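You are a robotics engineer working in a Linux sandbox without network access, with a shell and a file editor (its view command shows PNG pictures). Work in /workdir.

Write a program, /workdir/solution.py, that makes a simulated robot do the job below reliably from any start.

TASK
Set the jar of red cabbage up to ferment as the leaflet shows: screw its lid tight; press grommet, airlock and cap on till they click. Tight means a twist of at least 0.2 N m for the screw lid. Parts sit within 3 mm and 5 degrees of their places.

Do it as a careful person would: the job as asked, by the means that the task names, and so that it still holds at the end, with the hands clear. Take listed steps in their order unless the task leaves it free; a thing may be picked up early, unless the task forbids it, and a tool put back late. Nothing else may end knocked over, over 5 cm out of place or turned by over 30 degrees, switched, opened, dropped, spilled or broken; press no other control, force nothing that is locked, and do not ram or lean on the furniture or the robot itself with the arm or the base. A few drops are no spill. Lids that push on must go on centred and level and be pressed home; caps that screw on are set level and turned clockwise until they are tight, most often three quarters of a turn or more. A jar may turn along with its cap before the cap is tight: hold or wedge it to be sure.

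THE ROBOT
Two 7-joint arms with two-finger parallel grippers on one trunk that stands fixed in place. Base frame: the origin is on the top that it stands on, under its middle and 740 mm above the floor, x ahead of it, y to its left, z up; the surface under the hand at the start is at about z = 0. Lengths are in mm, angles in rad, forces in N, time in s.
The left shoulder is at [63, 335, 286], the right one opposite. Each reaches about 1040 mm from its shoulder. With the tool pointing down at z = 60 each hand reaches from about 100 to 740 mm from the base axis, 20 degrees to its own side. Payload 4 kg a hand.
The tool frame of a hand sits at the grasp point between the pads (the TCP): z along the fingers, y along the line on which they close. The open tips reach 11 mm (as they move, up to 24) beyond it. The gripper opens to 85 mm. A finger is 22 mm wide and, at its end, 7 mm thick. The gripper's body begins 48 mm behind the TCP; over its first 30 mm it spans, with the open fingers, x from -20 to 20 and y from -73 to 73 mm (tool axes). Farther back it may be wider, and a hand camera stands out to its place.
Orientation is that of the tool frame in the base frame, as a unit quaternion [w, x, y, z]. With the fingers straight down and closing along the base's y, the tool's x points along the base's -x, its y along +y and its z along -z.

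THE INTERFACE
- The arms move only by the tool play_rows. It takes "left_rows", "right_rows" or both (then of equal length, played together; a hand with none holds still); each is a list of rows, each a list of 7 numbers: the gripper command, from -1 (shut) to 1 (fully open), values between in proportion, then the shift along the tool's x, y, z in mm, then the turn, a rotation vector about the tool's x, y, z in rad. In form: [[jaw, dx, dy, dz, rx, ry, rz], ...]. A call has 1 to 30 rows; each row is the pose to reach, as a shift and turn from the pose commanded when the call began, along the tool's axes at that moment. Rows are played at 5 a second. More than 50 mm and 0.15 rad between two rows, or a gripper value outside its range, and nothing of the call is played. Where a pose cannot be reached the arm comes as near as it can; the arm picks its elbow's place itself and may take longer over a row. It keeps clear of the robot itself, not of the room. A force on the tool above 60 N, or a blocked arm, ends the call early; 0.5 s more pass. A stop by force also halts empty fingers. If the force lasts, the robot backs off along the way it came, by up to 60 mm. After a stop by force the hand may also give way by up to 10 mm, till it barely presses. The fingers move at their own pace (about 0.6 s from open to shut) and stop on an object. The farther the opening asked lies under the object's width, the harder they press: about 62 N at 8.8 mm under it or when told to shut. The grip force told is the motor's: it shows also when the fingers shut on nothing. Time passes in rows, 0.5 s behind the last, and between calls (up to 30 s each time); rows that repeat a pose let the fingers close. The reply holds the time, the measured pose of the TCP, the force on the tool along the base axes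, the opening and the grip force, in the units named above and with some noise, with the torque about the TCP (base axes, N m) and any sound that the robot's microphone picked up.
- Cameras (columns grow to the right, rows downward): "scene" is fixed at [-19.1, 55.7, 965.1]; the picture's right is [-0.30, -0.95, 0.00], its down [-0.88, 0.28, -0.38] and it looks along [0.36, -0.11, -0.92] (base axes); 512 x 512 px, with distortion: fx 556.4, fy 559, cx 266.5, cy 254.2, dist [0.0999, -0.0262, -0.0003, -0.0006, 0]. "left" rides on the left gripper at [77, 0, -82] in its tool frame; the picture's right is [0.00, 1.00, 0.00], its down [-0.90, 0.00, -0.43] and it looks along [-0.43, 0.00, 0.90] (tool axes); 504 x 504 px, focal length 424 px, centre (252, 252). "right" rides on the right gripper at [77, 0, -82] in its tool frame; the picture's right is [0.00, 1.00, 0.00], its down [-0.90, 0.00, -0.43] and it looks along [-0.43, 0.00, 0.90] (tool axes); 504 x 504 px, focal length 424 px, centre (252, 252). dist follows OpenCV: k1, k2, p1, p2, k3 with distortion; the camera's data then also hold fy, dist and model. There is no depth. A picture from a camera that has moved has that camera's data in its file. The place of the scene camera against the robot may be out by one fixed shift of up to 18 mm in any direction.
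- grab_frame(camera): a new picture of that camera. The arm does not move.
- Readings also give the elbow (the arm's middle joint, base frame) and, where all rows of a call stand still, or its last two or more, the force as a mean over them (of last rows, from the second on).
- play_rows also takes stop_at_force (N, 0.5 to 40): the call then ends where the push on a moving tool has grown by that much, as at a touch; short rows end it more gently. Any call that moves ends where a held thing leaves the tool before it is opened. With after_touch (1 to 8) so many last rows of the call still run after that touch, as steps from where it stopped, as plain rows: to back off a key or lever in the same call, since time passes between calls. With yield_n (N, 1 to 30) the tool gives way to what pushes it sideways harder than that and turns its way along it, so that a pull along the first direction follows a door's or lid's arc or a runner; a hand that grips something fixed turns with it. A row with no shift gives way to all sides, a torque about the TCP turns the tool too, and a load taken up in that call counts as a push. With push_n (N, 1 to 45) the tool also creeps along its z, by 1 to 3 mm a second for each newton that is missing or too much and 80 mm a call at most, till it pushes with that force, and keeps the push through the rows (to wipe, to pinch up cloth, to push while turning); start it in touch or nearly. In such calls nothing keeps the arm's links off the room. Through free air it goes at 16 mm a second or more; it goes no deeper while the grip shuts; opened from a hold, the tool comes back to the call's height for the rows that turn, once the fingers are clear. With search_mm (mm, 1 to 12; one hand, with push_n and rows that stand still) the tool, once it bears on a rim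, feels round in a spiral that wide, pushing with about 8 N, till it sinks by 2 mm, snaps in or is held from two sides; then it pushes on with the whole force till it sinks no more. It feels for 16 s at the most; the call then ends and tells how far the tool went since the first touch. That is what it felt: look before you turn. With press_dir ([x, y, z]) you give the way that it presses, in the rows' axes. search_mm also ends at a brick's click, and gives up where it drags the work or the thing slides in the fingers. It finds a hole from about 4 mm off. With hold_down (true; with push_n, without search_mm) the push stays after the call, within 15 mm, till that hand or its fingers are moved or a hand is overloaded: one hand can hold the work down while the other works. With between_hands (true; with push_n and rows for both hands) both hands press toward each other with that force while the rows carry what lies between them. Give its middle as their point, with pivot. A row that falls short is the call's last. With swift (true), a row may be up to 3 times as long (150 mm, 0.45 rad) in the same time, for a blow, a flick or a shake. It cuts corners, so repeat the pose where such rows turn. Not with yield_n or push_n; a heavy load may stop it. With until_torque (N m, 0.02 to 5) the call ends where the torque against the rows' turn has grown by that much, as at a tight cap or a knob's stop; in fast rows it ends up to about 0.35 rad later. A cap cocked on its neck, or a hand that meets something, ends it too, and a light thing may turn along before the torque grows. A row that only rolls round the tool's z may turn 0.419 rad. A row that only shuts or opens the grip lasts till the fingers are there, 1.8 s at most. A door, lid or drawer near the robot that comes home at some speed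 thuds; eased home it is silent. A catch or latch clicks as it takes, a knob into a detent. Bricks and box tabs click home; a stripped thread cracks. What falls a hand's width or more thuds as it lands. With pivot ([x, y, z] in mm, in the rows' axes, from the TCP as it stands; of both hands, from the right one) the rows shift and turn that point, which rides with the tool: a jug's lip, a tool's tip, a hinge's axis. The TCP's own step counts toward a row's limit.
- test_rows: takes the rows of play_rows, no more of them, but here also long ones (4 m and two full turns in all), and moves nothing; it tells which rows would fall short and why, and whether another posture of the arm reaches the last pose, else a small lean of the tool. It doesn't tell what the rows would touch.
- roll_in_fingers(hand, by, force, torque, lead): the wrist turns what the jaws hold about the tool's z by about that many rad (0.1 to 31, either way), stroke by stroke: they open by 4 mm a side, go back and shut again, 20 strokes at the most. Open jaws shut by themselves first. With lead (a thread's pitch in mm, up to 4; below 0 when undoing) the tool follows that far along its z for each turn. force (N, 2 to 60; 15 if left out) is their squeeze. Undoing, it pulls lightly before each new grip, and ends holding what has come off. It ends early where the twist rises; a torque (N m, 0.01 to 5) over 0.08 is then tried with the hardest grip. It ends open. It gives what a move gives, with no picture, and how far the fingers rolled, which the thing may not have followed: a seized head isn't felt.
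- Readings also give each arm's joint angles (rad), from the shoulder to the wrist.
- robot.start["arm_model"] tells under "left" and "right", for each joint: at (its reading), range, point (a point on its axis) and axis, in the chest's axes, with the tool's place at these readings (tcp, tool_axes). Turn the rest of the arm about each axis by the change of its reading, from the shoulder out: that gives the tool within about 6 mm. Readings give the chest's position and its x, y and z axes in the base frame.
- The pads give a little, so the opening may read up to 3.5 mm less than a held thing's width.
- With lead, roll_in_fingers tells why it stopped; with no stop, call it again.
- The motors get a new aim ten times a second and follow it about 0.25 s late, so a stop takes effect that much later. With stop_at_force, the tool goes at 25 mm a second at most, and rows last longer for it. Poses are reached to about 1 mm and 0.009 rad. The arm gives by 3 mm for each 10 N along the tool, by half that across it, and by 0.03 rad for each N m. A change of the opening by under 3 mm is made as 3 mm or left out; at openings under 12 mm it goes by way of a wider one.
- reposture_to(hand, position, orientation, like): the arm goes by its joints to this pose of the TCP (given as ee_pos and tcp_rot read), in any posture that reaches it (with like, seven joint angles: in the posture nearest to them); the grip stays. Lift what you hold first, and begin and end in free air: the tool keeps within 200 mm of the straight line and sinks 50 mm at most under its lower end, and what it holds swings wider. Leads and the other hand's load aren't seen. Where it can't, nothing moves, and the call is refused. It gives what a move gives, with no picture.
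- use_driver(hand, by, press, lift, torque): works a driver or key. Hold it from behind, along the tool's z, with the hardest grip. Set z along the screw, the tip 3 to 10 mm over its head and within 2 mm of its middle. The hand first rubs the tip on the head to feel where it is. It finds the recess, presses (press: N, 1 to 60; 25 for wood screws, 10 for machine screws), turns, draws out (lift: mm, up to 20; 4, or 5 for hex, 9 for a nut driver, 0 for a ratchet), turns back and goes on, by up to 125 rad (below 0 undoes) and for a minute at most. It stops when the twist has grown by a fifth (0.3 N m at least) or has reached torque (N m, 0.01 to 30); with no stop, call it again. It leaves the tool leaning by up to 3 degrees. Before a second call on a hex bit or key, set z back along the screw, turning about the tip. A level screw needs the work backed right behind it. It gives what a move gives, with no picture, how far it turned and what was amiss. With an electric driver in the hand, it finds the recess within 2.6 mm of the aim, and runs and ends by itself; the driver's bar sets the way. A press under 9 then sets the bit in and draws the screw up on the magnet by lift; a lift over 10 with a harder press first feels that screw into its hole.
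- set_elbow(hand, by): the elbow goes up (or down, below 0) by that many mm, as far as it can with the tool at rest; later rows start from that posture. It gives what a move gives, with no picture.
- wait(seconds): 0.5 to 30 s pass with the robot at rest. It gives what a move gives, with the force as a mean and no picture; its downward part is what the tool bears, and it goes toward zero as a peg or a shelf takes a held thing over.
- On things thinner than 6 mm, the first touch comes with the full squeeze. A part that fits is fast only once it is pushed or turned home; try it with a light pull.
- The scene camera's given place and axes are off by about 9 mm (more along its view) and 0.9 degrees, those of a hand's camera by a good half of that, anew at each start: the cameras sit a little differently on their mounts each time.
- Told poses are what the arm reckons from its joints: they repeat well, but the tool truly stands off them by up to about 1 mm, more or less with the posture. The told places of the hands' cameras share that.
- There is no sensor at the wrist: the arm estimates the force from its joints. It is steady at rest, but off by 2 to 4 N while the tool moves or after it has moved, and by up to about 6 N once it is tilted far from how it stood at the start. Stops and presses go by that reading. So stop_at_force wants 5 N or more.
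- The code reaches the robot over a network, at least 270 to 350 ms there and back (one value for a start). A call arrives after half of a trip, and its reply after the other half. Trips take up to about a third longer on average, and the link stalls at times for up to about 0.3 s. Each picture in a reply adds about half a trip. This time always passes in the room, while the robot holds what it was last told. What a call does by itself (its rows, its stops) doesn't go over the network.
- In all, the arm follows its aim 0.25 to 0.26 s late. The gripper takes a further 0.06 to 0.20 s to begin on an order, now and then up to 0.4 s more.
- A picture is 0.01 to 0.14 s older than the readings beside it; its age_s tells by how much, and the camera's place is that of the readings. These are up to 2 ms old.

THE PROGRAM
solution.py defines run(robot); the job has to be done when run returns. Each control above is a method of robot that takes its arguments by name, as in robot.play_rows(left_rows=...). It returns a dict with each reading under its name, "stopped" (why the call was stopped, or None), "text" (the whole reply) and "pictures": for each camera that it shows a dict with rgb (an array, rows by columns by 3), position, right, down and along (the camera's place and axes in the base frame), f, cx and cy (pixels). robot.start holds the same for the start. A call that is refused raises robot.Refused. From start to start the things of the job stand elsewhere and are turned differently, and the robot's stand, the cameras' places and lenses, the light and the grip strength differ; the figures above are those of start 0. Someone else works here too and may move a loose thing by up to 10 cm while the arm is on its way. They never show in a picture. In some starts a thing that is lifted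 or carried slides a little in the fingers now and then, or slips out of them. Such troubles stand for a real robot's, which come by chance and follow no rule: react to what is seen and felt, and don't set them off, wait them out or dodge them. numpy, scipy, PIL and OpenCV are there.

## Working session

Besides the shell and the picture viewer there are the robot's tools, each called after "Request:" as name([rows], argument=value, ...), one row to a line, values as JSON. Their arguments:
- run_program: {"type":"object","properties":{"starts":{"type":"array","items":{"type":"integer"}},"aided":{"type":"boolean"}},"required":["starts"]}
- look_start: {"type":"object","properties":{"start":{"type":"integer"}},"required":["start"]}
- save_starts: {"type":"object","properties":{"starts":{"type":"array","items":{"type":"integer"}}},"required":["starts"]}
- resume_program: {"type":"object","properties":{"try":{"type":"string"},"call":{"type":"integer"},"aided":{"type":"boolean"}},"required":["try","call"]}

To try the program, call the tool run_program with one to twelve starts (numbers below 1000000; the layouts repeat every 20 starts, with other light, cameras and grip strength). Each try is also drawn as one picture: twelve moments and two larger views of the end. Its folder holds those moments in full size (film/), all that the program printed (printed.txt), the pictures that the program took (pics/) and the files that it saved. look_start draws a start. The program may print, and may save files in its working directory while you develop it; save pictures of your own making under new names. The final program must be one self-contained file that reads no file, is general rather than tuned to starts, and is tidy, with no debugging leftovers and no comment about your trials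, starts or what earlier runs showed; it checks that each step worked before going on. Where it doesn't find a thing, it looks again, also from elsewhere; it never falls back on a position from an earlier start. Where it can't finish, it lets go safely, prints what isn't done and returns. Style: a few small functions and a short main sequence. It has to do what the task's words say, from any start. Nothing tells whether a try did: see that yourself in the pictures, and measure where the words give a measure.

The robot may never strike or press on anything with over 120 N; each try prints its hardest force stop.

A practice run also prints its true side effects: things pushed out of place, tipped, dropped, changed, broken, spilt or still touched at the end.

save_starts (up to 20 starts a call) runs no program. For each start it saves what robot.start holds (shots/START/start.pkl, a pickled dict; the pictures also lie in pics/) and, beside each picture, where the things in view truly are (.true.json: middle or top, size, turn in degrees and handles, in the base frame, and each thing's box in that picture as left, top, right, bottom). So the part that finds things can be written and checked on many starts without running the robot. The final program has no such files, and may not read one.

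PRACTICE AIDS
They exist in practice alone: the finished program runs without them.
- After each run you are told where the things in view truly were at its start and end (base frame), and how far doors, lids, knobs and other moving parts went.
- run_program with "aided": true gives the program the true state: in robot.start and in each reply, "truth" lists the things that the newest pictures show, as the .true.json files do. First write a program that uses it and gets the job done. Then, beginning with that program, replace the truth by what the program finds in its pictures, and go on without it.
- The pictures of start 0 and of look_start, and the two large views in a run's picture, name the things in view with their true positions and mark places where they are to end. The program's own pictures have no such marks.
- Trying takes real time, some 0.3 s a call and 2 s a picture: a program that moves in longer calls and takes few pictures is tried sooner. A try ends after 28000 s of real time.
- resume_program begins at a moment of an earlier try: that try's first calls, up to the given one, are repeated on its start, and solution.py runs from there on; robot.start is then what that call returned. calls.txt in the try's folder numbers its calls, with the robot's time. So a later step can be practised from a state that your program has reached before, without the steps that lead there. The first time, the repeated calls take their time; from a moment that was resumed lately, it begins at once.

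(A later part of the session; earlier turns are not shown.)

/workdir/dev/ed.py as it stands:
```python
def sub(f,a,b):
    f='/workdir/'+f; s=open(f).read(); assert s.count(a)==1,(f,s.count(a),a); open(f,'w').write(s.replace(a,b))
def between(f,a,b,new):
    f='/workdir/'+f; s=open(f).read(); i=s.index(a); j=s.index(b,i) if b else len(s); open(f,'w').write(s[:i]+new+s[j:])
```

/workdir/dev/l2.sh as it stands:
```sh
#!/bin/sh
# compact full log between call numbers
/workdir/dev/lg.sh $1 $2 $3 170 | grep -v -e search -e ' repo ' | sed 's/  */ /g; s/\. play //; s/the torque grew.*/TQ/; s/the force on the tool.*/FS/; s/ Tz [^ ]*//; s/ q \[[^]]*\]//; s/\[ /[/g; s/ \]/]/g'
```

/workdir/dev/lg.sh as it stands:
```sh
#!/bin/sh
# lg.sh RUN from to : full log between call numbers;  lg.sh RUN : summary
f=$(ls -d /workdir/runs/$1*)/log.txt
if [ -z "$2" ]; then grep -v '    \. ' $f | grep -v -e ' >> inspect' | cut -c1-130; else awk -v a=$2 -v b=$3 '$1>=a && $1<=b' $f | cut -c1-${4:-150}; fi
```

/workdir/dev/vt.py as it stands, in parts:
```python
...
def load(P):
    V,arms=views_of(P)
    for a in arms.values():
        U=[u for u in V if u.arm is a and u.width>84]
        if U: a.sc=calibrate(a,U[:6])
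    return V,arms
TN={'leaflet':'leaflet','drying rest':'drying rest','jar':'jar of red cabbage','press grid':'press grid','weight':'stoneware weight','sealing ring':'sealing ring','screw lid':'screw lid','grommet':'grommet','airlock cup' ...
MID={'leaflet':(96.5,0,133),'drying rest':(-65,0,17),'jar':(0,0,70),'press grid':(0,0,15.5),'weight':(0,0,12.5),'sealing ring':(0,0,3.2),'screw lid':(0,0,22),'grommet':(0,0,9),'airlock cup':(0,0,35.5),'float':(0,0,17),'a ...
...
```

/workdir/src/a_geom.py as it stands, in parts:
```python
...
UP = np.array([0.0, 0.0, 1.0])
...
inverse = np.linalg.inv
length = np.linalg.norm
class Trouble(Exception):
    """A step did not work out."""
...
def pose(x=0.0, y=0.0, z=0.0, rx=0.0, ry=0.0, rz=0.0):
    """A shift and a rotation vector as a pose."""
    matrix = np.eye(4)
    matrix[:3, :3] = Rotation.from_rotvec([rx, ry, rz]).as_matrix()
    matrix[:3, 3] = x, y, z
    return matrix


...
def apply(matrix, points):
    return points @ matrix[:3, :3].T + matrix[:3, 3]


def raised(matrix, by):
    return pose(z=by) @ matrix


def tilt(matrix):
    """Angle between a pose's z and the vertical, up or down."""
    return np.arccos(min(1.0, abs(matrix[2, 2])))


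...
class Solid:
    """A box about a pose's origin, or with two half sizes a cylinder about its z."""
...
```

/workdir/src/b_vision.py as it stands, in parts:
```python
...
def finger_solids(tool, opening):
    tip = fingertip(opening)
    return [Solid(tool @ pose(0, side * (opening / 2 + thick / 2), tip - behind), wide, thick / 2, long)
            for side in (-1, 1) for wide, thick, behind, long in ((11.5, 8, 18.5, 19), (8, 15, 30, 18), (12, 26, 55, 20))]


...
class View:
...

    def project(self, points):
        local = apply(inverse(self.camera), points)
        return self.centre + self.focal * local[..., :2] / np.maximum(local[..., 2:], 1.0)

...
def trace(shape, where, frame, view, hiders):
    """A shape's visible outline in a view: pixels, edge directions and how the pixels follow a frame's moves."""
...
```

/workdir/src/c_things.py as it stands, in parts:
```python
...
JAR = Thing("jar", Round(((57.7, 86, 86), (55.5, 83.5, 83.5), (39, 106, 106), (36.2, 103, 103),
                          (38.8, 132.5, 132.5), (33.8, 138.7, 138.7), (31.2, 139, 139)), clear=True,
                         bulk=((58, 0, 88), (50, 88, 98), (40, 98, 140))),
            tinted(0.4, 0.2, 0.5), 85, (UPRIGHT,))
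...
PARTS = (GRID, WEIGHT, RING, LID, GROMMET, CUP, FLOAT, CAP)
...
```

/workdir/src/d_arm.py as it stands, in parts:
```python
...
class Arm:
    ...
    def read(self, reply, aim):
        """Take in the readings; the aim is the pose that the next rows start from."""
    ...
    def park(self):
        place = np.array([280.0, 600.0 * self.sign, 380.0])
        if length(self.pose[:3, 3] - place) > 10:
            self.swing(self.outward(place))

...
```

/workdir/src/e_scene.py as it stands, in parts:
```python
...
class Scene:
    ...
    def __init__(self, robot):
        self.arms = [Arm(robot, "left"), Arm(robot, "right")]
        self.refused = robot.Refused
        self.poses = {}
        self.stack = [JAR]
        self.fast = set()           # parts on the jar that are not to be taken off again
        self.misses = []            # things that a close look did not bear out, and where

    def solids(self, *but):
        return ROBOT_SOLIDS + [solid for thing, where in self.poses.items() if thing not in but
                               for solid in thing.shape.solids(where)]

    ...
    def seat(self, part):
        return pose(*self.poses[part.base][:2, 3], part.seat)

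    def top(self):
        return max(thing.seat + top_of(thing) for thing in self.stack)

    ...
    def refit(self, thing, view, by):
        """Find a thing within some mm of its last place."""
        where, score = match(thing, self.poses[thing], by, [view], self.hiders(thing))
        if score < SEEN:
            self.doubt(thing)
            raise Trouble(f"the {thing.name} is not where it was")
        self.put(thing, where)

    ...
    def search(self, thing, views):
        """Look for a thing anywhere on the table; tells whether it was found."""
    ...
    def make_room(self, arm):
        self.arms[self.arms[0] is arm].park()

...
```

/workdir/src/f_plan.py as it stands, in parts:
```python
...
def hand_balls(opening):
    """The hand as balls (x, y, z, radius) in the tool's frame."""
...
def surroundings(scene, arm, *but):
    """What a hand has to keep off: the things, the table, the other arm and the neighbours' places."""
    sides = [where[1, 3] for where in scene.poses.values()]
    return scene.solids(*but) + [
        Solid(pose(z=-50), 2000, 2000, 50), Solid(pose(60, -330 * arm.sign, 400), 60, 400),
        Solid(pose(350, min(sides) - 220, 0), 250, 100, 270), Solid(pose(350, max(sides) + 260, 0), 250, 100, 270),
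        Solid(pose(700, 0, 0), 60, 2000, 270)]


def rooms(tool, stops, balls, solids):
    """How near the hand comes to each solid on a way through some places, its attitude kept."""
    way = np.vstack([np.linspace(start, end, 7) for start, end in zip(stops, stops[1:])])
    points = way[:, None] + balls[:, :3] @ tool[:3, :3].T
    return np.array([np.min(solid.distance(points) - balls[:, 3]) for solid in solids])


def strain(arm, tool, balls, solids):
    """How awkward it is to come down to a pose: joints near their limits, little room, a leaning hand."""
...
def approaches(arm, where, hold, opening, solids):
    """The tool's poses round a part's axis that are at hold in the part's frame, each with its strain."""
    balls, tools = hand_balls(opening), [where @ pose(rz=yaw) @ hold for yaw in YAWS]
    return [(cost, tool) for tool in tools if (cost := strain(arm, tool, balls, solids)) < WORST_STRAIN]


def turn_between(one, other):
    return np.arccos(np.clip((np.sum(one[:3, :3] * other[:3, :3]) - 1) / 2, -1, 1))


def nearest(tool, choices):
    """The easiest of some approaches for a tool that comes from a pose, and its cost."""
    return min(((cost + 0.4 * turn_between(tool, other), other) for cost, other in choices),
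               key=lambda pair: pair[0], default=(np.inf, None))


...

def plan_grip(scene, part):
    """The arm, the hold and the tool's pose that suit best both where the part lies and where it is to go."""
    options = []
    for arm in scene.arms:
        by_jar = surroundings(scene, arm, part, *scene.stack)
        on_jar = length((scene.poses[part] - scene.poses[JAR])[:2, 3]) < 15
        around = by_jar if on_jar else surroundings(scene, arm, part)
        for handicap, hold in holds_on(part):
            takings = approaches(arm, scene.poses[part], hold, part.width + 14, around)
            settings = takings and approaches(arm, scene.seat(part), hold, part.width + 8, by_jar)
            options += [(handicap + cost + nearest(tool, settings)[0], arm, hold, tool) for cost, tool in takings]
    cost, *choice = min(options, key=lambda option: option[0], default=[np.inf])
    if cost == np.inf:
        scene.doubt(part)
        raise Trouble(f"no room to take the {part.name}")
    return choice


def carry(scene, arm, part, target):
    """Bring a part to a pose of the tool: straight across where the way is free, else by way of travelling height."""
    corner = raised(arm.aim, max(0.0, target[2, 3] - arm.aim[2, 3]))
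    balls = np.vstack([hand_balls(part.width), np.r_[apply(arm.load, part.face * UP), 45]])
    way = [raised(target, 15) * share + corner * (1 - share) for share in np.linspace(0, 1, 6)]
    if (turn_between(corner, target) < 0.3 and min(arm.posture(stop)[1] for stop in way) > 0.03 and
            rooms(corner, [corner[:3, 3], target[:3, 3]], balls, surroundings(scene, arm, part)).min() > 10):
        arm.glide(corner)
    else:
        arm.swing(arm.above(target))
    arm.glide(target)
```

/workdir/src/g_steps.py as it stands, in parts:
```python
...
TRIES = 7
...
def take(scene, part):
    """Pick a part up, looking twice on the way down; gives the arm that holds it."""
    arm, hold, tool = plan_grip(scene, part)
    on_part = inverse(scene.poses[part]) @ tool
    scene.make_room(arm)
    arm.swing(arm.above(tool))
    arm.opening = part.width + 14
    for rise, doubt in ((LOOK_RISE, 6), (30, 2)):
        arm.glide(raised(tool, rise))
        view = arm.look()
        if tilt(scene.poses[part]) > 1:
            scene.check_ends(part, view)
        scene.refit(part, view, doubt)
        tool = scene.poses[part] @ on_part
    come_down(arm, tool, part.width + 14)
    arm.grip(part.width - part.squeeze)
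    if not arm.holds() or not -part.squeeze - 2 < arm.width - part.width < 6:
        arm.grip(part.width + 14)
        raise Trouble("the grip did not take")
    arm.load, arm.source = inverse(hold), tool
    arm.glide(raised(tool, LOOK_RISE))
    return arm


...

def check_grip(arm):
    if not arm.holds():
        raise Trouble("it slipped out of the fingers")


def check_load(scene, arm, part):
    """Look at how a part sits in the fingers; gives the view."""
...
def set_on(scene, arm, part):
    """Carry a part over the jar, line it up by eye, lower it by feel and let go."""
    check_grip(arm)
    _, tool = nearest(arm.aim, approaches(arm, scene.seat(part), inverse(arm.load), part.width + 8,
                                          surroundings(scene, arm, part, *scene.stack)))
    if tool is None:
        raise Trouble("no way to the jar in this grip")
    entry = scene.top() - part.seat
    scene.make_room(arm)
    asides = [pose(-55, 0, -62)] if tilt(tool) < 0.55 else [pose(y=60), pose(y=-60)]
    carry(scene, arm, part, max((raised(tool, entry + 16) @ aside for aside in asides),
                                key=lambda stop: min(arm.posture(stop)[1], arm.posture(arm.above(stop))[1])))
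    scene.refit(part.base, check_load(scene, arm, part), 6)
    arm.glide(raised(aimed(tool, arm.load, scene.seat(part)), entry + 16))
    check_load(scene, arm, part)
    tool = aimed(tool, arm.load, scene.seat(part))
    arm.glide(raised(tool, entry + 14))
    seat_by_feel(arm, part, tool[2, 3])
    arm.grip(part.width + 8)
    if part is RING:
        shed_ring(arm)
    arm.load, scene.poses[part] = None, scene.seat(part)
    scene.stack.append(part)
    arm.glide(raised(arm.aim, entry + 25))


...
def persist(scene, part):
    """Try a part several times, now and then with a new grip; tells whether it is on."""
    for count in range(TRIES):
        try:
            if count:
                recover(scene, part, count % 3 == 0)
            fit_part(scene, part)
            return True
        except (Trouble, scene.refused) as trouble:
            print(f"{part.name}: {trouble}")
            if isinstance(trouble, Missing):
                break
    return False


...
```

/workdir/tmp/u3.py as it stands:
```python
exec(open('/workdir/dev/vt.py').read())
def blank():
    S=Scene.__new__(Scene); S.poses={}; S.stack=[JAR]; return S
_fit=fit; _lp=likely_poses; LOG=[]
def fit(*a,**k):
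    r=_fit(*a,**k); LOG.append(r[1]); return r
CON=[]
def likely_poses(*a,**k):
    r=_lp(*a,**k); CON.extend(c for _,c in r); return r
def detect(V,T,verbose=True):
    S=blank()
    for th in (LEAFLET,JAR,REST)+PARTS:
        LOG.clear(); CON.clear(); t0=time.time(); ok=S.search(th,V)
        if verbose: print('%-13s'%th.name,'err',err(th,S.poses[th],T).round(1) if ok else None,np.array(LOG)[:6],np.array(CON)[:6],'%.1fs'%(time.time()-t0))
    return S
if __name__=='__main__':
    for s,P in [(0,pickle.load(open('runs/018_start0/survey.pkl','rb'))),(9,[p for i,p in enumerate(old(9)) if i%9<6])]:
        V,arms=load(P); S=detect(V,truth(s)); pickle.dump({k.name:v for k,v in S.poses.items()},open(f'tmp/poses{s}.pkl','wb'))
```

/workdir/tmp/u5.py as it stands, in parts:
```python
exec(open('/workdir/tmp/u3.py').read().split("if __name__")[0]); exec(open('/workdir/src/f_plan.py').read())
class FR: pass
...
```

Request:
run_program(starts=[14], aided=true)

```text
start 14: the program ran to its end; ended at 131 s after 152 calls; force stops 0; side effects: none; picture: runs/042_start14/film.png
truly, at the start (base frame, mm): jar of red cabbage middle [340.0, -56.0, 70.0], turned -75.0 degrees; press grid middle [96.0, -217.0, 16.0], turned 29.0 degrees; stoneware weight middle [428.0, -205.0, 13.0], turned -98.0 degrees; sealing ring middle [222.0, 86.0, 19.0], turned -91.0 degrees; float middle [204.0, 287.0, 17.0], turned 165.0 degrees; screw lid middle [117.0, -102.0, 22.0], turned 103.0 degrees; grommet middle [331.0, 57.0, 36.0], turned -91.0 degrees; airlock cup middle [379.0, 196.0, 18.0], turned 45.0 degrees; airlock cap middle [112.0, 138.0, 8.0], turned 95.0 degrees; leaflet middle [529.0, 80.0, 133.0], turned -90.0 degrees; leaflet middle [721.0,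 130.0, 133.0], turned 90.0 degrees; drying rest middle [267.0, 85.0, 17.0], turned -91.0 degrees
truly, at the end (base frame, mm): jar of red cabbage middle [340.0, -56.0, 70.0], turned -75.0 degrees; stoneware weight middle [428.0, -205.0, 13.0], turned -98.0 degrees; sealing ring middle [222.0, 86.0, 19.0], turned -91.0 degrees; float middle [204.0, 287.0, 17.0], turned 165.0 degrees; grommet middle [331.0, 57.0, 36.0], turned -91.0 degrees; airlock cup middle [379.0, 196.0, 18.0], turned 45.0 degrees; airlock cap middle [112.0, 138.0, 8.0], turned 95.0 degrees; drying rest middle [267.0, 85.0, 17.0], turned -91.0 degrees
left -2.5  105(row 3:  the other arm;) 125(row 3:  the other arm;) 135(row 3:  the other arm;)
left -1.57  125(row 3:  the other arm;) 125(row 3:  the other arm;) 150(row 3:  the other arm;)
left 0.0  170(row 4:  the other arm;) 150(row 4:  the other arm;) 135(row 4:  the other arm;)
left 1.57  125(row 3:  the other arm;) 125(row 3:  the other arm;) 115(row 3:  the other arm;)
left 2.5  115(row 4:  the other arm;) 115(row 3:  the other arm;) 125(row 3:  the other arm;)
right -2.5  115(row 4:  the other arm;) 115(row 3:  the other arm;) 125(row 3:  the other arm;)
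right -1.57  125(row 3:  the other arm;) 125(row 3:  the other arm;) 115(row 3:  the other arm;)
right 0.0  170(row 4:  the other arm;) 150(row 4:  the other arm;) 135(row 4:  the other arm;)
right 1.57  125(row 3:  the other arm;) 125(row 3:  the other arm;) 150(row 3:  the other arm;)
right 2.5  105(row 3:  the other arm;) 125(row 3:  the other arm;) 135(row 3:  the other arm;)
```

```bash
cd /workdir && cat > tmp/u17.py <<'EOF'
exec(open('/workdir/tmp/u5.py').read().split("if __name__=='__main__':\n  for s")[0])
D=pickle.load(open('runs/042_start14/reach.pkl','rb'))
balls=hand_balls(40)
for side,by,ang,d,u,txt in D:
    if side!='left': continue
    sol=[Solid(pose(60,-330,400),46,400), Solid(pose(60,-330,286,ry=np.pi/2),46,70)]
    r=rooms(u,[u[:3,3],u[:3,3]-320*UP],balls,sol)
    print(by,ang,d,'OK  ' if 'every' in txt else 'fail',np.round(r),txt[26:110] if 'every' not in txt else '')
EOF
python tmp/u17.py | awk '{k=$1" "$2; if($4=="OK"){print prev; print $0} prev=$0}' | cut -c1-140
```

```text
-2.5 0.1 95 fail [3. 0.] : row 3, 4, 5 (row 3: the arm would meet the other arm; short by 80.0 mm and 0.0 rad
-2.5 0.1 105 OK   [13. 10.] 
-2.5 0.5 115 fail [6. 3.] : row 3, 4, 5 (row 3: the arm would meet the other arm; short by 75.0 mm and 0.0 rad
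-2.5 0.5 125 OK   [15. 12.] 
-2.5 0.9 125 fail [ 12. -22.] : row 3, 4, 5 (row 3: the arm would meet the other arm; short by 74.0 mm and 0.0 rad
-2.5 0.9 135 OK   [ 22. -15.] 
-1.57 0.1 115 fail [2. 1.] : row 3, 4, 5 (row 3: the arm would meet the other arm; short by 68.0 mm and 0.0 rad
-1.57 0.1 125 OK   [12. 11.] 
-1.57 0.5 115 fail [ -0. -12.] : row 3, 4, 5 (row 3: the arm would meet the other arm; short by 75.0 mm and 0.0 rad
-1.57 0.5 125 OK   [ 8. -3.] 
-1.57 0.9 135 fail [  3. -21.] : row 3, 4, 5 (row 3: the arm would meet the other arm; short by 9.0 mm and 0.0 rad;
-1.57 0.9 150 OK   [ 14. -13.] 
0.0 0.1 150 fail [-1. -3.] : row 4, 5 (row 4: the arm would meet the other arm; short by 60.0 mm and 0.0 rad; a
0.0 0.1 170 OK   [18. 17.] 
0.0 0.5 135 fail [  7. -19.] : row 4, 5 (row 4: the arm would meet the other arm; short by 81.0 mm and 0.0 rad; a
0.0 0.5 150 OK   [ 22. -10.] 
0.0 0.9 125 fail [ 14. -13.] : row 4, 5 (row 4: the arm would meet the other arm; short by 76.0 mm and 0.0 rad; a
0.0 0.9 135 OK   [24. -4.] 
1.57 0.1 115 fail [2. 1.] : row 3, 4, 5 (row 3: the arm would meet the other arm; short by 68.0 mm and 0.0 rad
1.57 0.1 125 OK   [12. 11.] 
1.57 0.5 115 fail [ 14. -12.] : row 3, 4, 5 (row 3: the arm would meet the other arm; short by 74.0 mm and 0.0 rad
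1.57 0.5 125 OK   [24. -3.] 
1.57 0.9 105 fail [ 13. -23.] : row 3, 4, 5 (row 3: the arm would meet the other arm; short by 61.0 mm and 0.0 rad
1.57 0.9 115 OK   [ 23. -13.] 
2.5 0.1 105 fail [13. 11.] : row 4, 5 (row 4: the arm would meet the other arm; short by 19.0 mm and 0.0 rad; a
2.5 0.1 115 OK   [23. 21.] 
2.5 0.5 105 fail [13.  0.] : row 3, 4, 5 (row 3: the arm would meet the other arm; short by 64.0 mm and 0.0 rad
2.5 0.5 115 OK   [23.  9.] 
2.5 0.9 115 fail [ 23. -13.] : row 3, 4, 5 (row 3: the arm would meet the other arm; short by 56.0 mm and 0.0 rad
2.5 0.9 125 OK   [33. -4.] 
```

```bash
cd /workdir && for s in 7 8 11 12 13; do echo == $s; grep -a "fit pic" runs/039_start$s/log.txt | python -c "
import sys,re
for l in sys.stdin:
    m=re.search(r'moved \[(.*?)\].*err \[(.*?)\]',l)
    if not m: continue
    a=[float(x) for x in m.group(1).split()]; e=[float(x) for x in m.group(2).split()]
    if max(map(abs,a))>2.6 or 2.4<max(map(abs,e))<15: print(l[:135].rstrip())
"; done; dev/l2.sh 039_start8 196 232
```

```text
== 7
102   278 fit pic26 sealing ring 0.84/83/84 moved [-0.8  0.8 -3.4] tilt 0.0 err [1.1 0.1 0.8] true [331.0, -30.0, 137.0] tilt 0
140   368 fit pic32 screw lid 0.76/76/77 moved [0.8 0.2 3.7] tilt 0.0 err [1.  0.3 1.2] true [332.0, -30.0, 148.0] tilt 0
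== 8
139   358 fit pic32 screw lid 0.72/71/72 moved [0.3 0.2 4.2] tilt 0.0 err [0.8 0.1 1.7] true [321.0, -73.0, 148.0] tilt 0
253   664 fit pic44 screw lid 0.35 moved [-3.1  3.3  0. ] tilt 0.0 err [-2.8  2.5  0. ] true [322.0, -74.0, 142.0] tilt 0
266   709 fit pic46 screw lid 0.51 moved [ 3.4 -3.   0. ] tilt 0.0 err [ 0.6 -0.5  0. ] true [322.0, -74.0, 142.0] tilt 0
== 11
 67   200 fit pic19 weight 0.53/52/58 moved [ 0.1  0.4 -2.7] tilt 0.4 err [-0.4  1.1  0.4] true [312.0, -107.0, 226.0] tilt 0
103   280 fit pic26 sealing ring 0.86/85/85 moved [-0.6  0.2 -4. ] tilt 0.0 err [-0.3 -0.3  0.2] true [326.0, -54.0, 137.0] tilt 0
141   374 fit pic32 screw lid 0.73/72/76 moved [-0.1  0.4  3.9] tilt 0.0 err [-0.2  0.4  1.4] true [326.0, -54.0, 148.0] tilt 0
== 12
139   352 fit pic32 screw lid 0.79/78/81 moved [0.4 1.3 4.2] tilt 0.0 err [1.1 0.7 1.7] true [332.0, -77.0, 148.0] tilt 0
213   560 fit pic38 grommet 0.67/31/67 moved [-1.2  0.9  3.1] tilt 21.2 err [-0.4 -0.5 -1. ] true [333.0, -78.0, 171.0] tilt 23
== 13
101   262 fit pic26 sealing ring 0.85/85/85 moved [-1.  -0.3 -3.9] tilt 0.0 err [-0.2 -1.3  0.3] true [278.0, -98.0, 137.0] tilt 0
140   354 fit pic32 screw lid 0.72/72/75 moved [1.1 0.5 4. ] tilt 0.0 err [ 1.1 -0.   1.5] true [278.0, -98.0, 148.0] tilt 0
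196 524 r [372.9 60.7 60.1] F [0. 1.6 -0.3] w 20.0 g8 
197 526 r [372.5 60.7 150.2] F [0.2 0.8 -1.1] w 20.0 g8 
197 526 >> set_on right grommet
198 528 r [372.7 60.6 275.4] F [0.5 1.1 -1.5] w 20.0 g8 
199 531 r [321.8 -128.9 275.1] F [0.7 2.1 -0.6] w 20.0 g9 
200 531 fit pic36 grommet 0.68/67/71 moved [0. -0.7 -1.8] tilt 0.0 err [0.5 -2. -1.7] true [322.0, -128.0, 251.0] tilt 0
200 531 fit pic36 screw lid 0.76 moved [0.5 -0.6 0.] tilt 0.0 err [0.6 -0.6 0.] true [322.0, -74.0, 142.0] tilt 0
201 534 r [321.8 -74.3 214.2] F [-0.4 0.4 -0.5] w 23.1 g18 
202 534 fit pic37 grommet 0.57/56/66 moved [-0. 1.3 1.9] tilt 0.0 err [0.8 -0.8 0.1] true [322.0, -73.0, 191.0] tilt 0
203 536 r [322.2 -75.7 210.3] F [-0.8 1.7 -2.4] w 24.7 g25 
204 538 r [322.9 -75. 197.2] F [0.9 1. -1.2] w 24.7 g24 stop FS
205 540 r [323. -74.9 197.2] F [0.3 1.3 -0.7] w 24.7 g24 stop FS
206 557 r [318.8 -70.9 196.3] F [-0.1 0.5 6.9] w 24.7 g25 push,sear 
206 557 !! set_on it stuck 6 mm too high
207 560 r [318.6 -72.3 253.3] F [1.7 0.9 -0.9] w 24.7 g25 
207 560 >> set_on right grommet
208 561 r [318.4 -72.4 274.9] F [0.1 0.5 -0.8] w 24.7 g25 
209 563 r [322.5 -129.8 274.8] F [-0.1 2. -2.4] w 24.7 g24 
210 563 fit pic38 grommet 0.71/70/72 moved [0.1 -1.9 -1.4] tilt 0.0 err [0.4 -2.4 -2.2] true [323.0, -129.0, 252.0] tilt 0
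210 563 fit pic38 screw lid 0.74 moved [-0.4 -0.4 0.] tilt 0.0 err [1.2 -1.1 0.] true [321.0, -74.0, 142.0] tilt 0
211 566 r [321.5 -73.2 214.2] F [-0.8 0.5 -2.5] w 24.7 g24 
212 566 fit pic39 grommet 0.64/64/66 moved [-0.1 0.3 0.3] tilt 0.0 err [0.2 -2.1 -1.5] true [322.0, -73.0, 191.0] tilt 0
213 568 r [322.3 -73.6 212.1] F [0.2 0.6 -0.2] w 24.7 g24 
214 570 r [323. -73.6 196.1] F [0.4 1.4 -0.3] w 24.7 g24 stop FS
215 572 r [322.8 -73.7 196.1] F [-0.7 2.3 -1.] w 24.7 g24 stop FS
216 590 r [322.5 -74.4 195.2] F [1.7 4.3 7.2] w 24.7 g24 push,sear 
217 592 r [322.2 -74.8 195.2] F [1. 0.7 -1.3] w 34.1 g0 
218 594 r [320.3 -77.4 222.8] F [-0.6 1.1 0.2] w 34.1 g0 
219 595 r [322.8 -74.7 227.] F [-0.1 1.7 -0.8] w 34.1 g0 
219 595 >> press right grommet
219 595 >> inspect right grommet 
220 597 r [322.6 -74.2 339.8] F [0.5 1.4 -0.4] w 34.1 g0 
222 603 r [322.1 -74.8 233.3] F [0.3 0.1 -1.3] w 85.3 g0 
223 603 fit pic40 screw lid 0.55 moved [0.1 0.5 0.] tilt 0.0 err [0.3 -0.6 0.] true [322.0, -74.0, 142.0] tilt 0
223 603 fit pic40 grommet 0.72/38/72 moved [0.8 -0.7 2.] tilt 20.2 err [0. -1.2 -2.1] true [320.0, -74.0, 171.0] tilt 18
224 605 r [319.5 -74.8 210.4] F [-1.5 0.1 -1.3] w 0.0 g30 
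225 607 r [320.2 -74.2 206.7] F [0.1 1. -1.] w 0.0 g30 stop FS
226 608 r [319.7 -75.2 204.4] F [0.4 0.5 0.5] w 0.0 g30 
227 610 r [320.2 -74.2 202.1] F [0.5 1.1 -0.4] w 0.0 g30 
228 611 r [320.2 -74.3 200.5] F [0.9 2. 0.1] w 0.0 g30 
229 613 r [320.7 -74.4 200.2] F [-0.8 1.4 4.5] w 0.0 g27 
230 614 r [320.7 -74.2 200.2] F [-1.8 0.3 9.] w 0.0 g27 
231 616 r [320.7 -74. 200.1] F [-3.1 -1.1 15.6] w 0.0 g28 
232 617 r [320.7 -74. 200.] F [-4.1 -2. 20.] w 0.0 g28 
```

```bash
cd /workdir && cat > tmp/u18.py <<'EOF'
import sys,glob,pickle,numpy as np
exec(open('/workdir/tmp/u3.py').read().split("if __name__")[0])
TH={t.name:t for t in (JAR,)+PARTS}
rows={}
for d in sorted(sum([glob.glob(f'runs/{r}_*/pics.pkl') for r in sys.argv[1:]],[])):
    P=pickle.load(open(d,'rb')); base=None
    for p in P:
        if p['load'] is None: continue
        T={x['name']:x for x in p['truth'] if 'centre' in x}
        F=p.get('fits',[]); es=[]
        for name,w0,fr,sp,w,sc in F:
            t=T.get(TN[name])
            es.append(None if t is None else (apply(w,np.array(MID[name],float))-t['centre']))
        if len(F)==2: base=es[1]; first=es[0]
        elif len(F)==1 and es[0] is not None and base is not None and first is not None:
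            x=p['R'][:,0]*[1,1,0]+p['R'][:,2]*[1,1,0]*(abs(p['R'][2,2])<.7); x/=np.linalg.norm(x); y=p['R'][:,1]; M=np.array([x,y,[0,0,1]])
            rows.setdefault(F[0][0],[]).append(np.r_[M@first,M@es[0],(M@base)[:2],(M@(es[0]-base))[:2]])
np.set_printoptions(precision=1,suppress=True,linewidth=200)
for k,v in rows.items():
    v=np.array(v); print(k,len(v)); print('  mean',v.mean(0)); print('  sd  ',v.std(0)); print('  rel', np.round(v[:,8],1), np.round(v[:,9],1))
EOF
python tmp/u18.py 034 035 036 037 039
```

```text
press grid 11
  mean [ 0.3 -0.1  0.5  0.3 -0.1  0.4  0.1  0.   0.2 -0.2]
  sd   [0.5 0.5 0.4 0.5 0.4 0.2 0.4 0.5 0.4 0.6]
  rel [ 0.5 -0.1  0.3  1.1  0.3  0.1  0.   0.5 -0.6 -0.1  0.4] [ 0.2  0.1 -0.8 -0.1 -0.7  0.1  0.4 -1.1  0.8  0.2 -1. ]
weight 11
  mean [-0.   0.  -0.4 -0.2  0.  -0.2 -0.1  0.  -0.  -0. ]
  sd   [0.9 0.5 0.9 0.8 0.5 0.6 0.8 0.6 0.8 0.7]
  rel [ 0.6 -0.5  0.7 -1.1  1.  -0.3  0.5  0.8 -0.6 -1.5 -0.1] [-0.   0.2  0.1  0.7  0.1 -1.1 -0.2 -1.4  0.1  0.9  0.6]
sealing ring 11
  mean [-0.3  0.1  0.6 -0.3  0.3  0.6 -0.7  0.6  0.4 -0.3]
  sd   [0.4 0.7 0.4 0.3 0.8 0.5 0.4 0.5 0.4 0.5]
  rel [ 0.6 -0.   0.3  0.1  0.4  0.4  0.6 -0.1  0.5  1.   1.1] [-0.2  0.1 -1.1  0.2 -0.  -0.7 -0.8  0.5 -0.7 -0.2 -0.5]
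screw lid 11
  mean [-0.2  0.1  0.3 -0.  -0.1  0.4  0.  -0.  -0.  -0.1]
  sd   [0.6 0.5 0.4 0.4 0.6 0.4 0.6 0.7 0.4 0.5]
  rel [-0.3  0.3  0.3  0.  -0.3 -0.6 -0.3 -0.4  0.8  0.  -0.1] [ 0.8 -0.  -0.1 -0.9 -0.2  0.7 -0.2 -0.3 -0.6 -0.3 -0.4]
grommet 12
  mean [-1.   0.3 -0.8 -0.7  0.3 -0.5 -0.4  0.7 -0.2 -0.4]
  sd   [0.8 0.5 1.  0.8 0.5 0.7 0.6 0.5 0.9 0.4]
  rel [ 0.3 -0.6 -0.2 -0.6  1.8 -0.2 -0.  -2.3 -0.4  0.5 -0.2 -1. ] [ 0.1 -0.4 -0.7 -0.7 -0.3  0.2 -0.8  0.3 -0.8 -0.6  0.2 -1. ]
airlock cup 7
  mean [-0.8  0.1 -0.8 -1.  -0.1 -0.9 -1.1  0.1  0.1 -0.2]
  sd   [0.4 0.5 0.5 0.4 0.6 0.4 1.2 1.1 1.2 0.7]
  rel [ 0.  -1.   0.6 -0.7 -0.5 -0.4  2.9] [-0.7 -0.6 -1.4  0.6 -0.3 -0.2  1. ]
float 7
  mean [-1.1  0.1 -0.3 -1.3  0.  -0.5 -0.   0.2 -1.3 -0.2]
  sd   [0.6 0.5 0.6 0.5 0.4 0.4 0.6 0.6 0.2 0.4]
  rel [-1.6 -1.4 -1.  -1.3 -1.4 -1.5 -0.9] [-0.4 -0.7 -0.4  0.5  0.2 -0.2 -0.2]
airlock cap 7
  mean [-0.5  0.4  0.3 -0.8  0.5  0.1 -0.2  0.3 -0.6  0.2]
  sd   [0.4 0.6 0.4 0.4 0.5 0.5 0.5 0.4 0.4 0.5]
  rel [-0.2 -0.4 -0.5 -0.5 -0.6 -1.4 -0.8] [ 0.9 -0.2 -0.4  0.3  0.6 -0.5  0.4]
```

```bash
cd /workdir && python - <<'EOF'
import sys; sys.path.insert(0,'dev'); from ed import *
sub('src/d_arm.py', "place = np.array([280.0, 600.0 * self.sign, 380.0])", "place = np.array([60.0, 640.0 * self.sign, 380.0])")
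sub('src/f_plan.py', "Solid(pose(60, -330 * arm.sign, 400), 60, 400)", "Solid(pose(60, -330 * arm.sign, 400), 68, 400)")
sub('src/b_vision.py', '''    def project(self, points):''', '''    def moved_to(self, tool):
        """The same camera and fingers at another pose of the tool, to tell what they would see."""
        view = copy.copy(self)
        view.told, view.fingers = tool @ self.arm.told_mount, finger_solids(tool, self.arm.width)
        return view

    def project(self, points):''')
sub('src/e_scene.py', '''        self.misses = []            # things that a close look did not bear out, and where
''', '''        self.misses = []            # things that a close look did not bear out, and where
        self.grips = []             # arms and poses of the tool already tried on the present part
''')
sub('src/f_plan.py', '''            options += [(handicap + cost + nearest(tool, settings)[0], arm, hold, tool) for cost, tool in takings]
''', '''            options += [(handicap + cost + staleness(scene, arm, tool) + nearest(tool, settings)[0], arm, hold, tool)
                        for cost, tool in takings]
''')
sub('src/f_plan.py', '''def plan_grip(scene, part):''', '''def staleness(scene, arm, tool):
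    """A handicap for a grip that is like one already tried."""
    return sum(np.exp(-turn_between(tool, other) - length((tool - other)[:3, 3]) / 50)
               for user, other in scene.grips if user is arm)


def plan_grip(scene, part):''')
sub('src/f_plan.py', '''def carry(scene, arm, part, target):''', '''def vantage(scene, part, tool, view):
    """A pose near one over the jar from which the camera sees past the fingers and the part to what that goes on."""
    if tilt(tool) < 0.55:
        return tool @ pose(-55, 0, -62)
    arm, base, where = view.arm, part.base.shape, scene.poses[part.base]

    def cost(stop):
        shown = len(trace(base, where, where, view.moved_to(stop), part.shape.solids(stop @ arm.load))[0])
        return (strain(arm, stop, hand_balls(part.width), surroundings(scene, arm, part))
                + length((stop - tool)[:3, 3]) / 100 - min(shown, 160) / 25)

    return min((tool @ pose(0, y, z) for y in (-90, -60, 60, 90) for z in (0, -50, -100, -150)), key=cost)


def carry(scene, arm, part, target):''')
between('src/g_steps.py', '''    check_grip(arm)
    _, tool = nearest(''', '''    scene.refit(part.base''', '''    view = check_load(scene, arm, part)
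    _, tool = nearest(arm.aim, approaches(arm, scene.seat(part), inverse(arm.load), part.width + 8,
                                          surroundings(scene, arm, part, *scene.stack)))
    if tool is None:
        raise Trouble("no way to the jar in this grip")
    entry = scene.top() - part.seat
    scene.make_room(arm)
    carry(scene, arm, part, vantage(scene, part, raised(tool, entry + 16), view))
''')
sub('src/g_steps.py', '''    on_part = inverse(scene.poses[part]) @ tool
''', '''    on_part = inverse(scene.poses[part]) @ tool
    scene.grips.append((arm, tool))
''')
sub('src/g_steps.py', '''    for count in range(TRIES):
''', '''    scene.grips.clear()
    for count in range(TRIES):
''')
EOF
cat dev/ed.py; sed -n 76,100p src/g_steps.py; cat tmp/u3.py | head -40
```

```text
def sub(f,a,b):
    f='/workdir/'+f; s=open(f).read(); assert s.count(a)==1,(f,s.count(a),a); open(f,'w').write(s.replace(a,b))
def between(f,a,b,new):
    f='/workdir/'+f; s=open(f).read(); i=s.index(a); j=s.index(b,i) if b else len(s); open(f,'w').write(s[:i]+new+s[j:])
    check_grip(arm)
    if arm.pose[2, 3] > height + allowed:
        raise Trouble(f"it stuck {arm.pose[2, 3] - height:.0f} mm too high")


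def set_on(scene, arm, part):
    """Carry a part over the jar, line it up by eye, lower it by feel and let go."""
    view = check_load(scene, arm, part)
    _, tool = nearest(arm.aim, approaches(arm, scene.seat(part), inverse(arm.load), part.width + 8,
                                          surroundings(scene, arm, part, *scene.stack)))
    if tool is None:
        raise Trouble("no way to the jar in this grip")
    entry = scene.top() - part.seat
    scene.make_room(arm)
    carry(scene, arm, part, vantage(scene, part, raised(tool, entry + 16), view))
    scene.refit(part.base, check_load(scene, arm, part), 6)
    arm.glide(raised(aimed(tool, arm.load, scene.seat(part)), entry + 16))
    check_load(scene, arm, part)
    tool = aimed(tool, arm.load, scene.seat(part))
    arm.glide(raised(tool, entry + 14))
    seat_by_feel(arm, part, tool[2, 3])
    arm.grip(part.width + 8)
    if part is RING:
        shed_ring(arm)
    arm.load, scene.poses[part] = None, scene.seat(part)
exec(open('/workdir/dev/vt.py').read())
def blank():
    S=Scene.__new__(Scene); S.poses={}; S.stack=[JAR]; return S
_fit=fit; _lp=likely_poses; LOG=[]
def fit(*a,**k):
    r=_fit(*a,**k); LOG.append(r[1]); return r
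CON=[]
def likely_poses(*a,**k):
    r=_lp(*a,**k); CON.extend(c for _,c in r); return r
def detect(V,T,verbose=True):
    S=blank()
    for th in (LEAFLET,JAR,REST)+PARTS:
        LOG.clear(); CON.clear(); t0=time.time(); ok=S.search(th,V)
        if verbose: print('%-13s'%th.name,'err',err(th,S.poses[th],T).round(1) if ok else None,np.array(LOG)[:6],np.array(CON)[:6],'%.1fs'%(time.time()-t0))
    return S
if __name__=='__main__':
    for s,P in [(0,pickle.load(open('runs/018_start0/survey.pkl','rb'))),(9,[p for i,p in enumerate(old(9)) if i%9<6])]:
        V,arms=load(P); S=detect(V,truth(s)); pickle.dump({k.name:v for k,v in S.poses.items()},open(f'tmp/poses{s}.pkl','wb'))
```

```bash
cd /workdir && cat dev/show.py dev/dims.py | head -70; grep -a "fit pic.*float" runs/039_start1[123]/log.txt | cut -c1-150
```

```text
"""show.py RUN pic[,pic..] [crop] : pictures with the fits drawn"""
exec(open('/workdir/dev/vt.py').read())
BY={t.name:t for t in (LEAFLET,JAR,REST)+PARTS}
def run_views(run):
    P=pickle.load(open(glob.glob(f'/workdir/runs/{run}*/pics.pkl')[0],'rb')); V,arms=views_of(P)
    for a in arms.values():
        U=[v for v in V[:12] if v.arm is a]
        if U: calibrate(a,U)
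    for v,p in zip(V,P): v.p=p
    S=Scene.__new__(Scene); S.stack=[JAR]+[BY[n] for n in P[12]['stack'][1:]]; S.poses={BY[n]:w for n,w in P[12]['poses'].items()}
    for a in arms.values(): S.true_up(a,V[:12])
    return V
if __name__=='__main__':
    V=run_views(sys.argv[1]); crop=float(sys.argv[3]) if len(sys.argv)>3 else None; ims=[]; idx=[int(i) for i in sys.argv[2].split(',')]
    for i in idx:
        v=V[i]; it=[(BY[f[0]].shape,f[4],[]) for f in v.p.get('fits',[])]
        ims.append(draw(v,it,crop,3) if it else v.rgb)
    n=len(ims); cols=min(n,3) if n!=4 else 2; sheet(ims,'/workdir/tmp/m.png',cols,{1:700,2:500,3:400}[cols],idx)
"""refine shape dims on logged pictures with true heights"""
exec(open('/workdir/dev/show.py').read().split("if __name__")[0])
from scipy.optimize import minimize
def cases(runs,name,maxd=330):
    out=[]
    for r in runs:
        V=run_views(r)
        for i,v in enumerate(V):
            t=v.truth.get(TN[name])
            fs=[f for f in v.p.get('fits',[]) if f[0]==name]
            if t is None or not fs or fs[-1][5]<0.3: continue
            if name!='airlock cup' and t['tilt']%180>0: continue
            W=fs[-1][4].copy()
            if name!='airlock cup': W[:3,:3]=np.eye(3)
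            W[:3,3]+=t['centre']-apply(W,np.array(MID[name],float))
            if abs(W[2,3])<1.1 and name!='airlock cup': W[2,3]=0
            hid=[s for n,w in v.p['poses'].items() if n!=name and not(name in v.p['stack'] and n in v.p['stack']) for s in BY[n].shape.solids(w)]
            out.append((r,i,v,W,hid))
    return out
def resid(shape,W,v,hid,r=2.0):
    px,d,sl=trace(shape,W,pose(*W[:3,3]),v,hid)
    if not len(px): return 0
    ang=np.arctan2(d[:,1],d[:,0])/2; n=np.column_stack([np.cos(ang),np.sin(ang)]); t=np.arange(-r-1,r+1.01,0.25)
    S=np.einsum('kni,ni->kn',cv2.remap(v.edges,np.float32(px+t[:,None,None]*n),None,cv2.INTER_CUBIC),d)
    return S[len(t)//2].sum()/(len(px)+12)
def tune(name,make,x0,runs,rounds=2,steps=None):
    C=cases(runs,name); x=np.array(x0,float); print(name,len(C),'cases')
    for k in range(rounds):
        Ws=[fit(make(x),W,pose(*W[:3,3]),(1.5,1.5,0,0,0,0),[v],hid)[0] for _,_,v,W,hid in C]
        f=lambda x:-np.mean([resid(make(x),W,c[2],c[4]) for c,W in zip(C,Ws)])
        for i in range(len(x)):
            g=np.arange(-1.5,1.51,0.15) if k==0 else np.arange(-0.4,0.41,0.1); s=[f(x+d*np.eye(len(x))[i]) for d in g]; x[i]+=g[np.argmin(s)]
        print(' ',x.round(2),'score %.3f'%-f(x))
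    E=[]
    for _,_,v,W,hid in C:
        W2,sc=fit(make(x),W,pose(*W[:3,3]),(2,2,3,.03,.03,0),[v],hid); E.append(np.r_[(W2-W)[:3,3],np.degrees(abs(tilt(W2)-tilt(W))),sc])
    E=np.array(E); print('  free fit: mean',E.mean(0),'std',E.std(0)); return x
SH={'press grid':(lambda x:Round(((x[0],0,x[1]),(x[2],x[1],x[1]),(x[3],x[1],x[4]),(x[5],31,31)),hollow=23),[29,3.8,23.7,6,28,3.7]),
 'weight':(lambda x:Round(((x[0],x[4],x[1]),(x[2],x[1],25),(x[3],25,25))),[27.8,11,11.7,7.3,0]),
 'sealing ring':(lambda x:Hoop(((x[0],3.2-x[2],3.2+x[2]),),clear=True,hollow=x[1]),[38.4,33.8,3.2]),
 'screw lid':(lambda x:Round(((x[0],0,x[1]),(x[2],x[1],44),(x[3],44,44))),[42.4,24,20,8.2]),
 'grommet':(lambda x:Round(((x[0],x[1],18),(x[2],x[3],x[3])),bulk=((12.9,7.5,15),)),[12.9,7.5,5,16.5]),
 'float':(lambda x:Round(((x[0],x[1],x[2]),(x[3],34,34))),[10.9,0.5,32.5,10]),
 'airlock cup':(lambda x:Round(((x[0],x[1],71),(x[2],71,71),(x[3],x[4],x[4]),(x[5],x[6],21))),[18,23,14.8,16,21,4.7,1.5]),
 'airlock cap':(lambda x:Round(((x[0],x[1],x[2]),(x[3],15,15))),[21.5,1.5,12.5,20])}
if __name__=='__main__':
    for n in sys.argv[2].split(','):
        n=[k for k in SH if n in k][0]; tune(n,*SH[n],sys.argv[1].split(','))
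runs/039_start11/log.txt:267   697 fit pic46 float 0.68 moved [-0.4 -0.5  0. ] tilt 0.0 err [-0.4  0.   0. ] true [174.0, -2.0, 17.0] tilt 0
runs/039_start11/log.txt:269   700 fit pic47 float 0.69 moved [ 0.2 -0.3  0. ] tilt 0.0 err [-0.2 -0.3  0. ] true [174.0, -2.0, 17.0] tilt 0
runs/039_start11/log.txt:276   714 fit pic48 float 0.61/60/63 moved [-1.  -0.9  1.1] tilt 0.0 err [-0.8 -0.6 -0.8] true [287.0, -92.0, 322.0] tilt 0
runs/039_start11/log.txt:278   717 fit pic49 float 0.61/61/63 moved [0.1 0.  0.1] tilt 0.6 err [-1.2 -0.9 -0.8] true [327.0, -52.0, 259.0] tilt 0
runs/039_start11/log.txt:286   732 fit pic50 float 0.52/51/52 moved [ 0.7  1.4 -0.4] tilt 0.0 err [-0.8 -0.1 -0.4] true [328.0, -52.0, 204.0] tilt 0
runs/039_start11/log.txt:290   737 fit pic51 float 0.51/51/52 moved [ 0.7  1.4 -0.4] tilt 0.0 err [-0.7 -0.  -0.4] true [328.0, -52.0, 204.0] tilt 0
runs/039_start12/log.txt:270   683 fit pic46 float 0.64 moved [-1.2  1.5  0. ] tilt 0.0 err [-0.4  0.   0. ] true [153.0, 191.0, 17.0] tilt 0
runs/039_start12/log.txt:272   685 fit pic47 float 0.56 moved [-0.2 -0.   0. ] tilt 0.0 err [-0.7  0.   0. ] true [153.0, 191.0, 17.0] tilt 0
runs/039_start12/log.txt:279   700 fit pic48 float 0.63/62/68 moved [ 0.6 -0.3  0.2] tilt 0.7 err [-0.4  1.1 -0.8] true [286.0, -51.0, 321.0] tilt 0
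runs/039_start12/log.txt:281   702 fit pic49 float 0.60/60/61 moved [-0.6  0.4 -0.8] tilt 0.0 err [-1.5  1.2 -0.9] true [333.0, -77.0, 258.0] tilt 0
runs/039_start12/log.txt:289   719 fit pic50 float 0.48/48/49 moved [ 0.9 -0.5 -0.3] tilt 0.0 err [-0.3 -0.8 -0.3] true [334.0, -76.0, 204.0] tilt 0
runs/039_start12/log.txt:293   724 fit pic51 float 0.49/48/49 moved [ 1.1 -0.4  0. ] tilt 0.0 err [-0.1 -0.7  0. ] true [334.0, -76.0, 204.0] tilt 0
runs/039_start13/log.txt:269   671 fit pic46 float 0.64 moved [-0.2  0.2  0. ] tilt 0.0 err [ 0.3 -1.   0. ] true [216.0, 220.0, 17.0] tilt 0
runs/039_start13/log.txt:271   674 fit pic47 float 0.57 moved [-0.1 -0.1  0. ] tilt 0.0 err [ 0.2 -1.1  0. ] true [216.0, 220.0, 17.0] tilt 0
runs/039_start13/log.txt:278   689 fit pic48 float 0.61/61/64 moved [-0.3 -0.3 -0.2] tilt 0.0 err [-0.1 -0.9 -0.6] true [241.0, -138.0, 321.0] tilt 0
runs/039_start13/log.txt:280   692 fit pic49 float 0.60/59/64 moved [0.2 0.1 0.2] tilt 0.0 err [-0.4 -1.  -0. ] true [281.0, -99.0, 259.0] tilt 0
runs/039_start13/log.txt:288   706 fit pic50 float 0.49/48/48 moved [1.2 0.  0.3] tilt 0.0 err [-0.2 -1.3  0.3] true [281.0, -98.0, 204.0] tilt 0
runs/039_start13/log.txt:292   711 fit pic51 float 0.50/49/50 moved [1.2 0.  0.3] tilt 0.0 err [-0.1 -1.3  0.3] true [281.0, -98.0, 204.0] tilt 0
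```

```bash
cd /workdir && python dev/show.py 039_start12 46,47,48,49 45; python - <<'EOF'
import pickle,numpy as np
np.set_printoptions(precision=2,suppress=True)
for s in (8,11,12,13):
    P=pickle.load(open(f'/workdir/runs/039_start{s}/pics.pkl','rb'))
    for p in P:
        if p['load'] is not None and p.get('fits') and p['fits'][0][0] in('float','grommet'):
            T=np.eye(4); T[:3,:3]=p['R']; T[:3,3]=p['p']
            print(s,p['fits'][0][0],'before',p['load'][:3,3],'fit',(np.linalg.inv(T)@p['fits'][0][4])[:3,3],p['w'])
EOF
```

```text
8 grommet before [ 0.   -0.   32.95] fit [-1.18  0.64 34.84] 20.0
8 grommet before [-0.71 -0.   34.75] fit [ 0.51  0.93 32.11] 23.1
8 grommet before [ 0.63 -0.02 32.81] fit [-1.58  0.96 34.05] 24.7
8 grommet before [-1.28  0.11 34.17] fit [-1.81  0.78 33.66] 24.7
8 float before [ 0.   -0.   48.68] fit [-0.44  0.27 49.73] 21.6
8 float before [ 0.09  0.11 49.59] fit [-1.11  0.18 49.57] 21.6
11 grommet before [ 0.   -0.   32.95] fit [-0.34 -0.22 35.03] 20.8
11 grommet before [-1.14  0.   34.72] fit [-0.61 -0.76 34.51] 24.8
11 float before [ 0.   -0.   48.68] fit [-1.2  -0.73 47.73] 21.2
11 float before [-1.3  -0.05 47.6 ] fit [-1.34 -0.63 47.79] 21.2
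12 grommet before [ 0.   -0.   32.95] fit [-1.16 -0.53 34.94] 20.4
12 grommet before [-1.79 -0.02 34.6 ] fit [-2.38  0.73 35.03] 24.0
12 float before [ 0.   -0.   48.68] fit [-0.   -0.49 48.85] 21.6
12 float before [ 0.66 -0.01 48.45] fit [-0.93 -0.27 49.49] 21.6
13 grommet before [ 0.   -0.   32.95] fit [-0.65  0.3  33.25] 20.0
13 grommet before [ 0.14 -0.19 33.24] fit [-0.75 -0.15 33.24] 24.4
13 float before [ 0.   -0.   48.68] fit [-0.6   0.53 48.92] 21.5
13 float before [-0.44 -0.05 48.87] fit [-0.45  0.46 48.62] 21.5Traceback (most recent call last):
  File "/workdir/dev/show.py", line 17, in <module>
    ims.append(draw(v,it,crop,3) if it else v.rgb)
               ~~~~^^^^^^^^^^^^^
  File "<string>", line 22, in draw
cv2.error: OpenCV(4.12.0) /io/opencv/modules/core/src/alloc.cpp:73: error: (-4:Insufficient memory) Failed to allocate 5503740672 bytes in function 'OutOfMemoryError'
```

View /workdir/tmp/m.png

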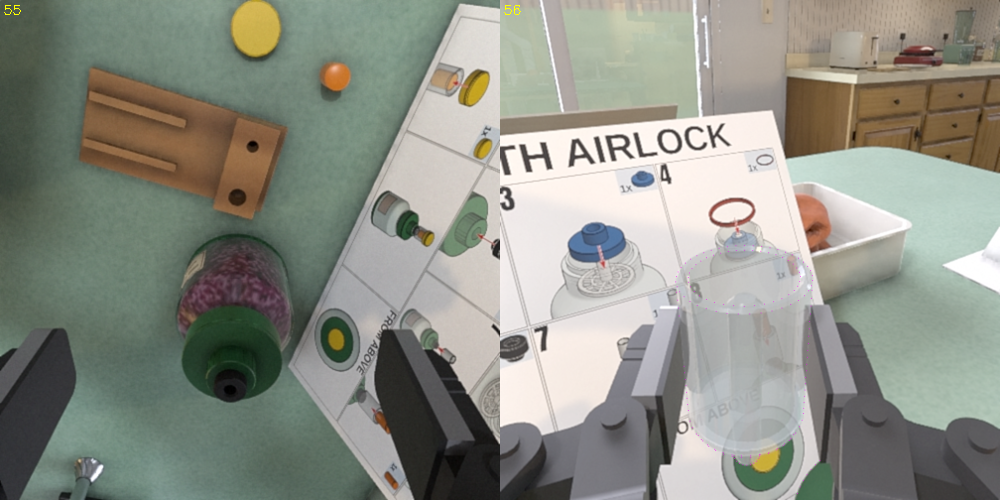

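```bash
cd /workdir && python dev/show.py 039_start12 47,49,36,37 1.4
```

```text
(no output)
```

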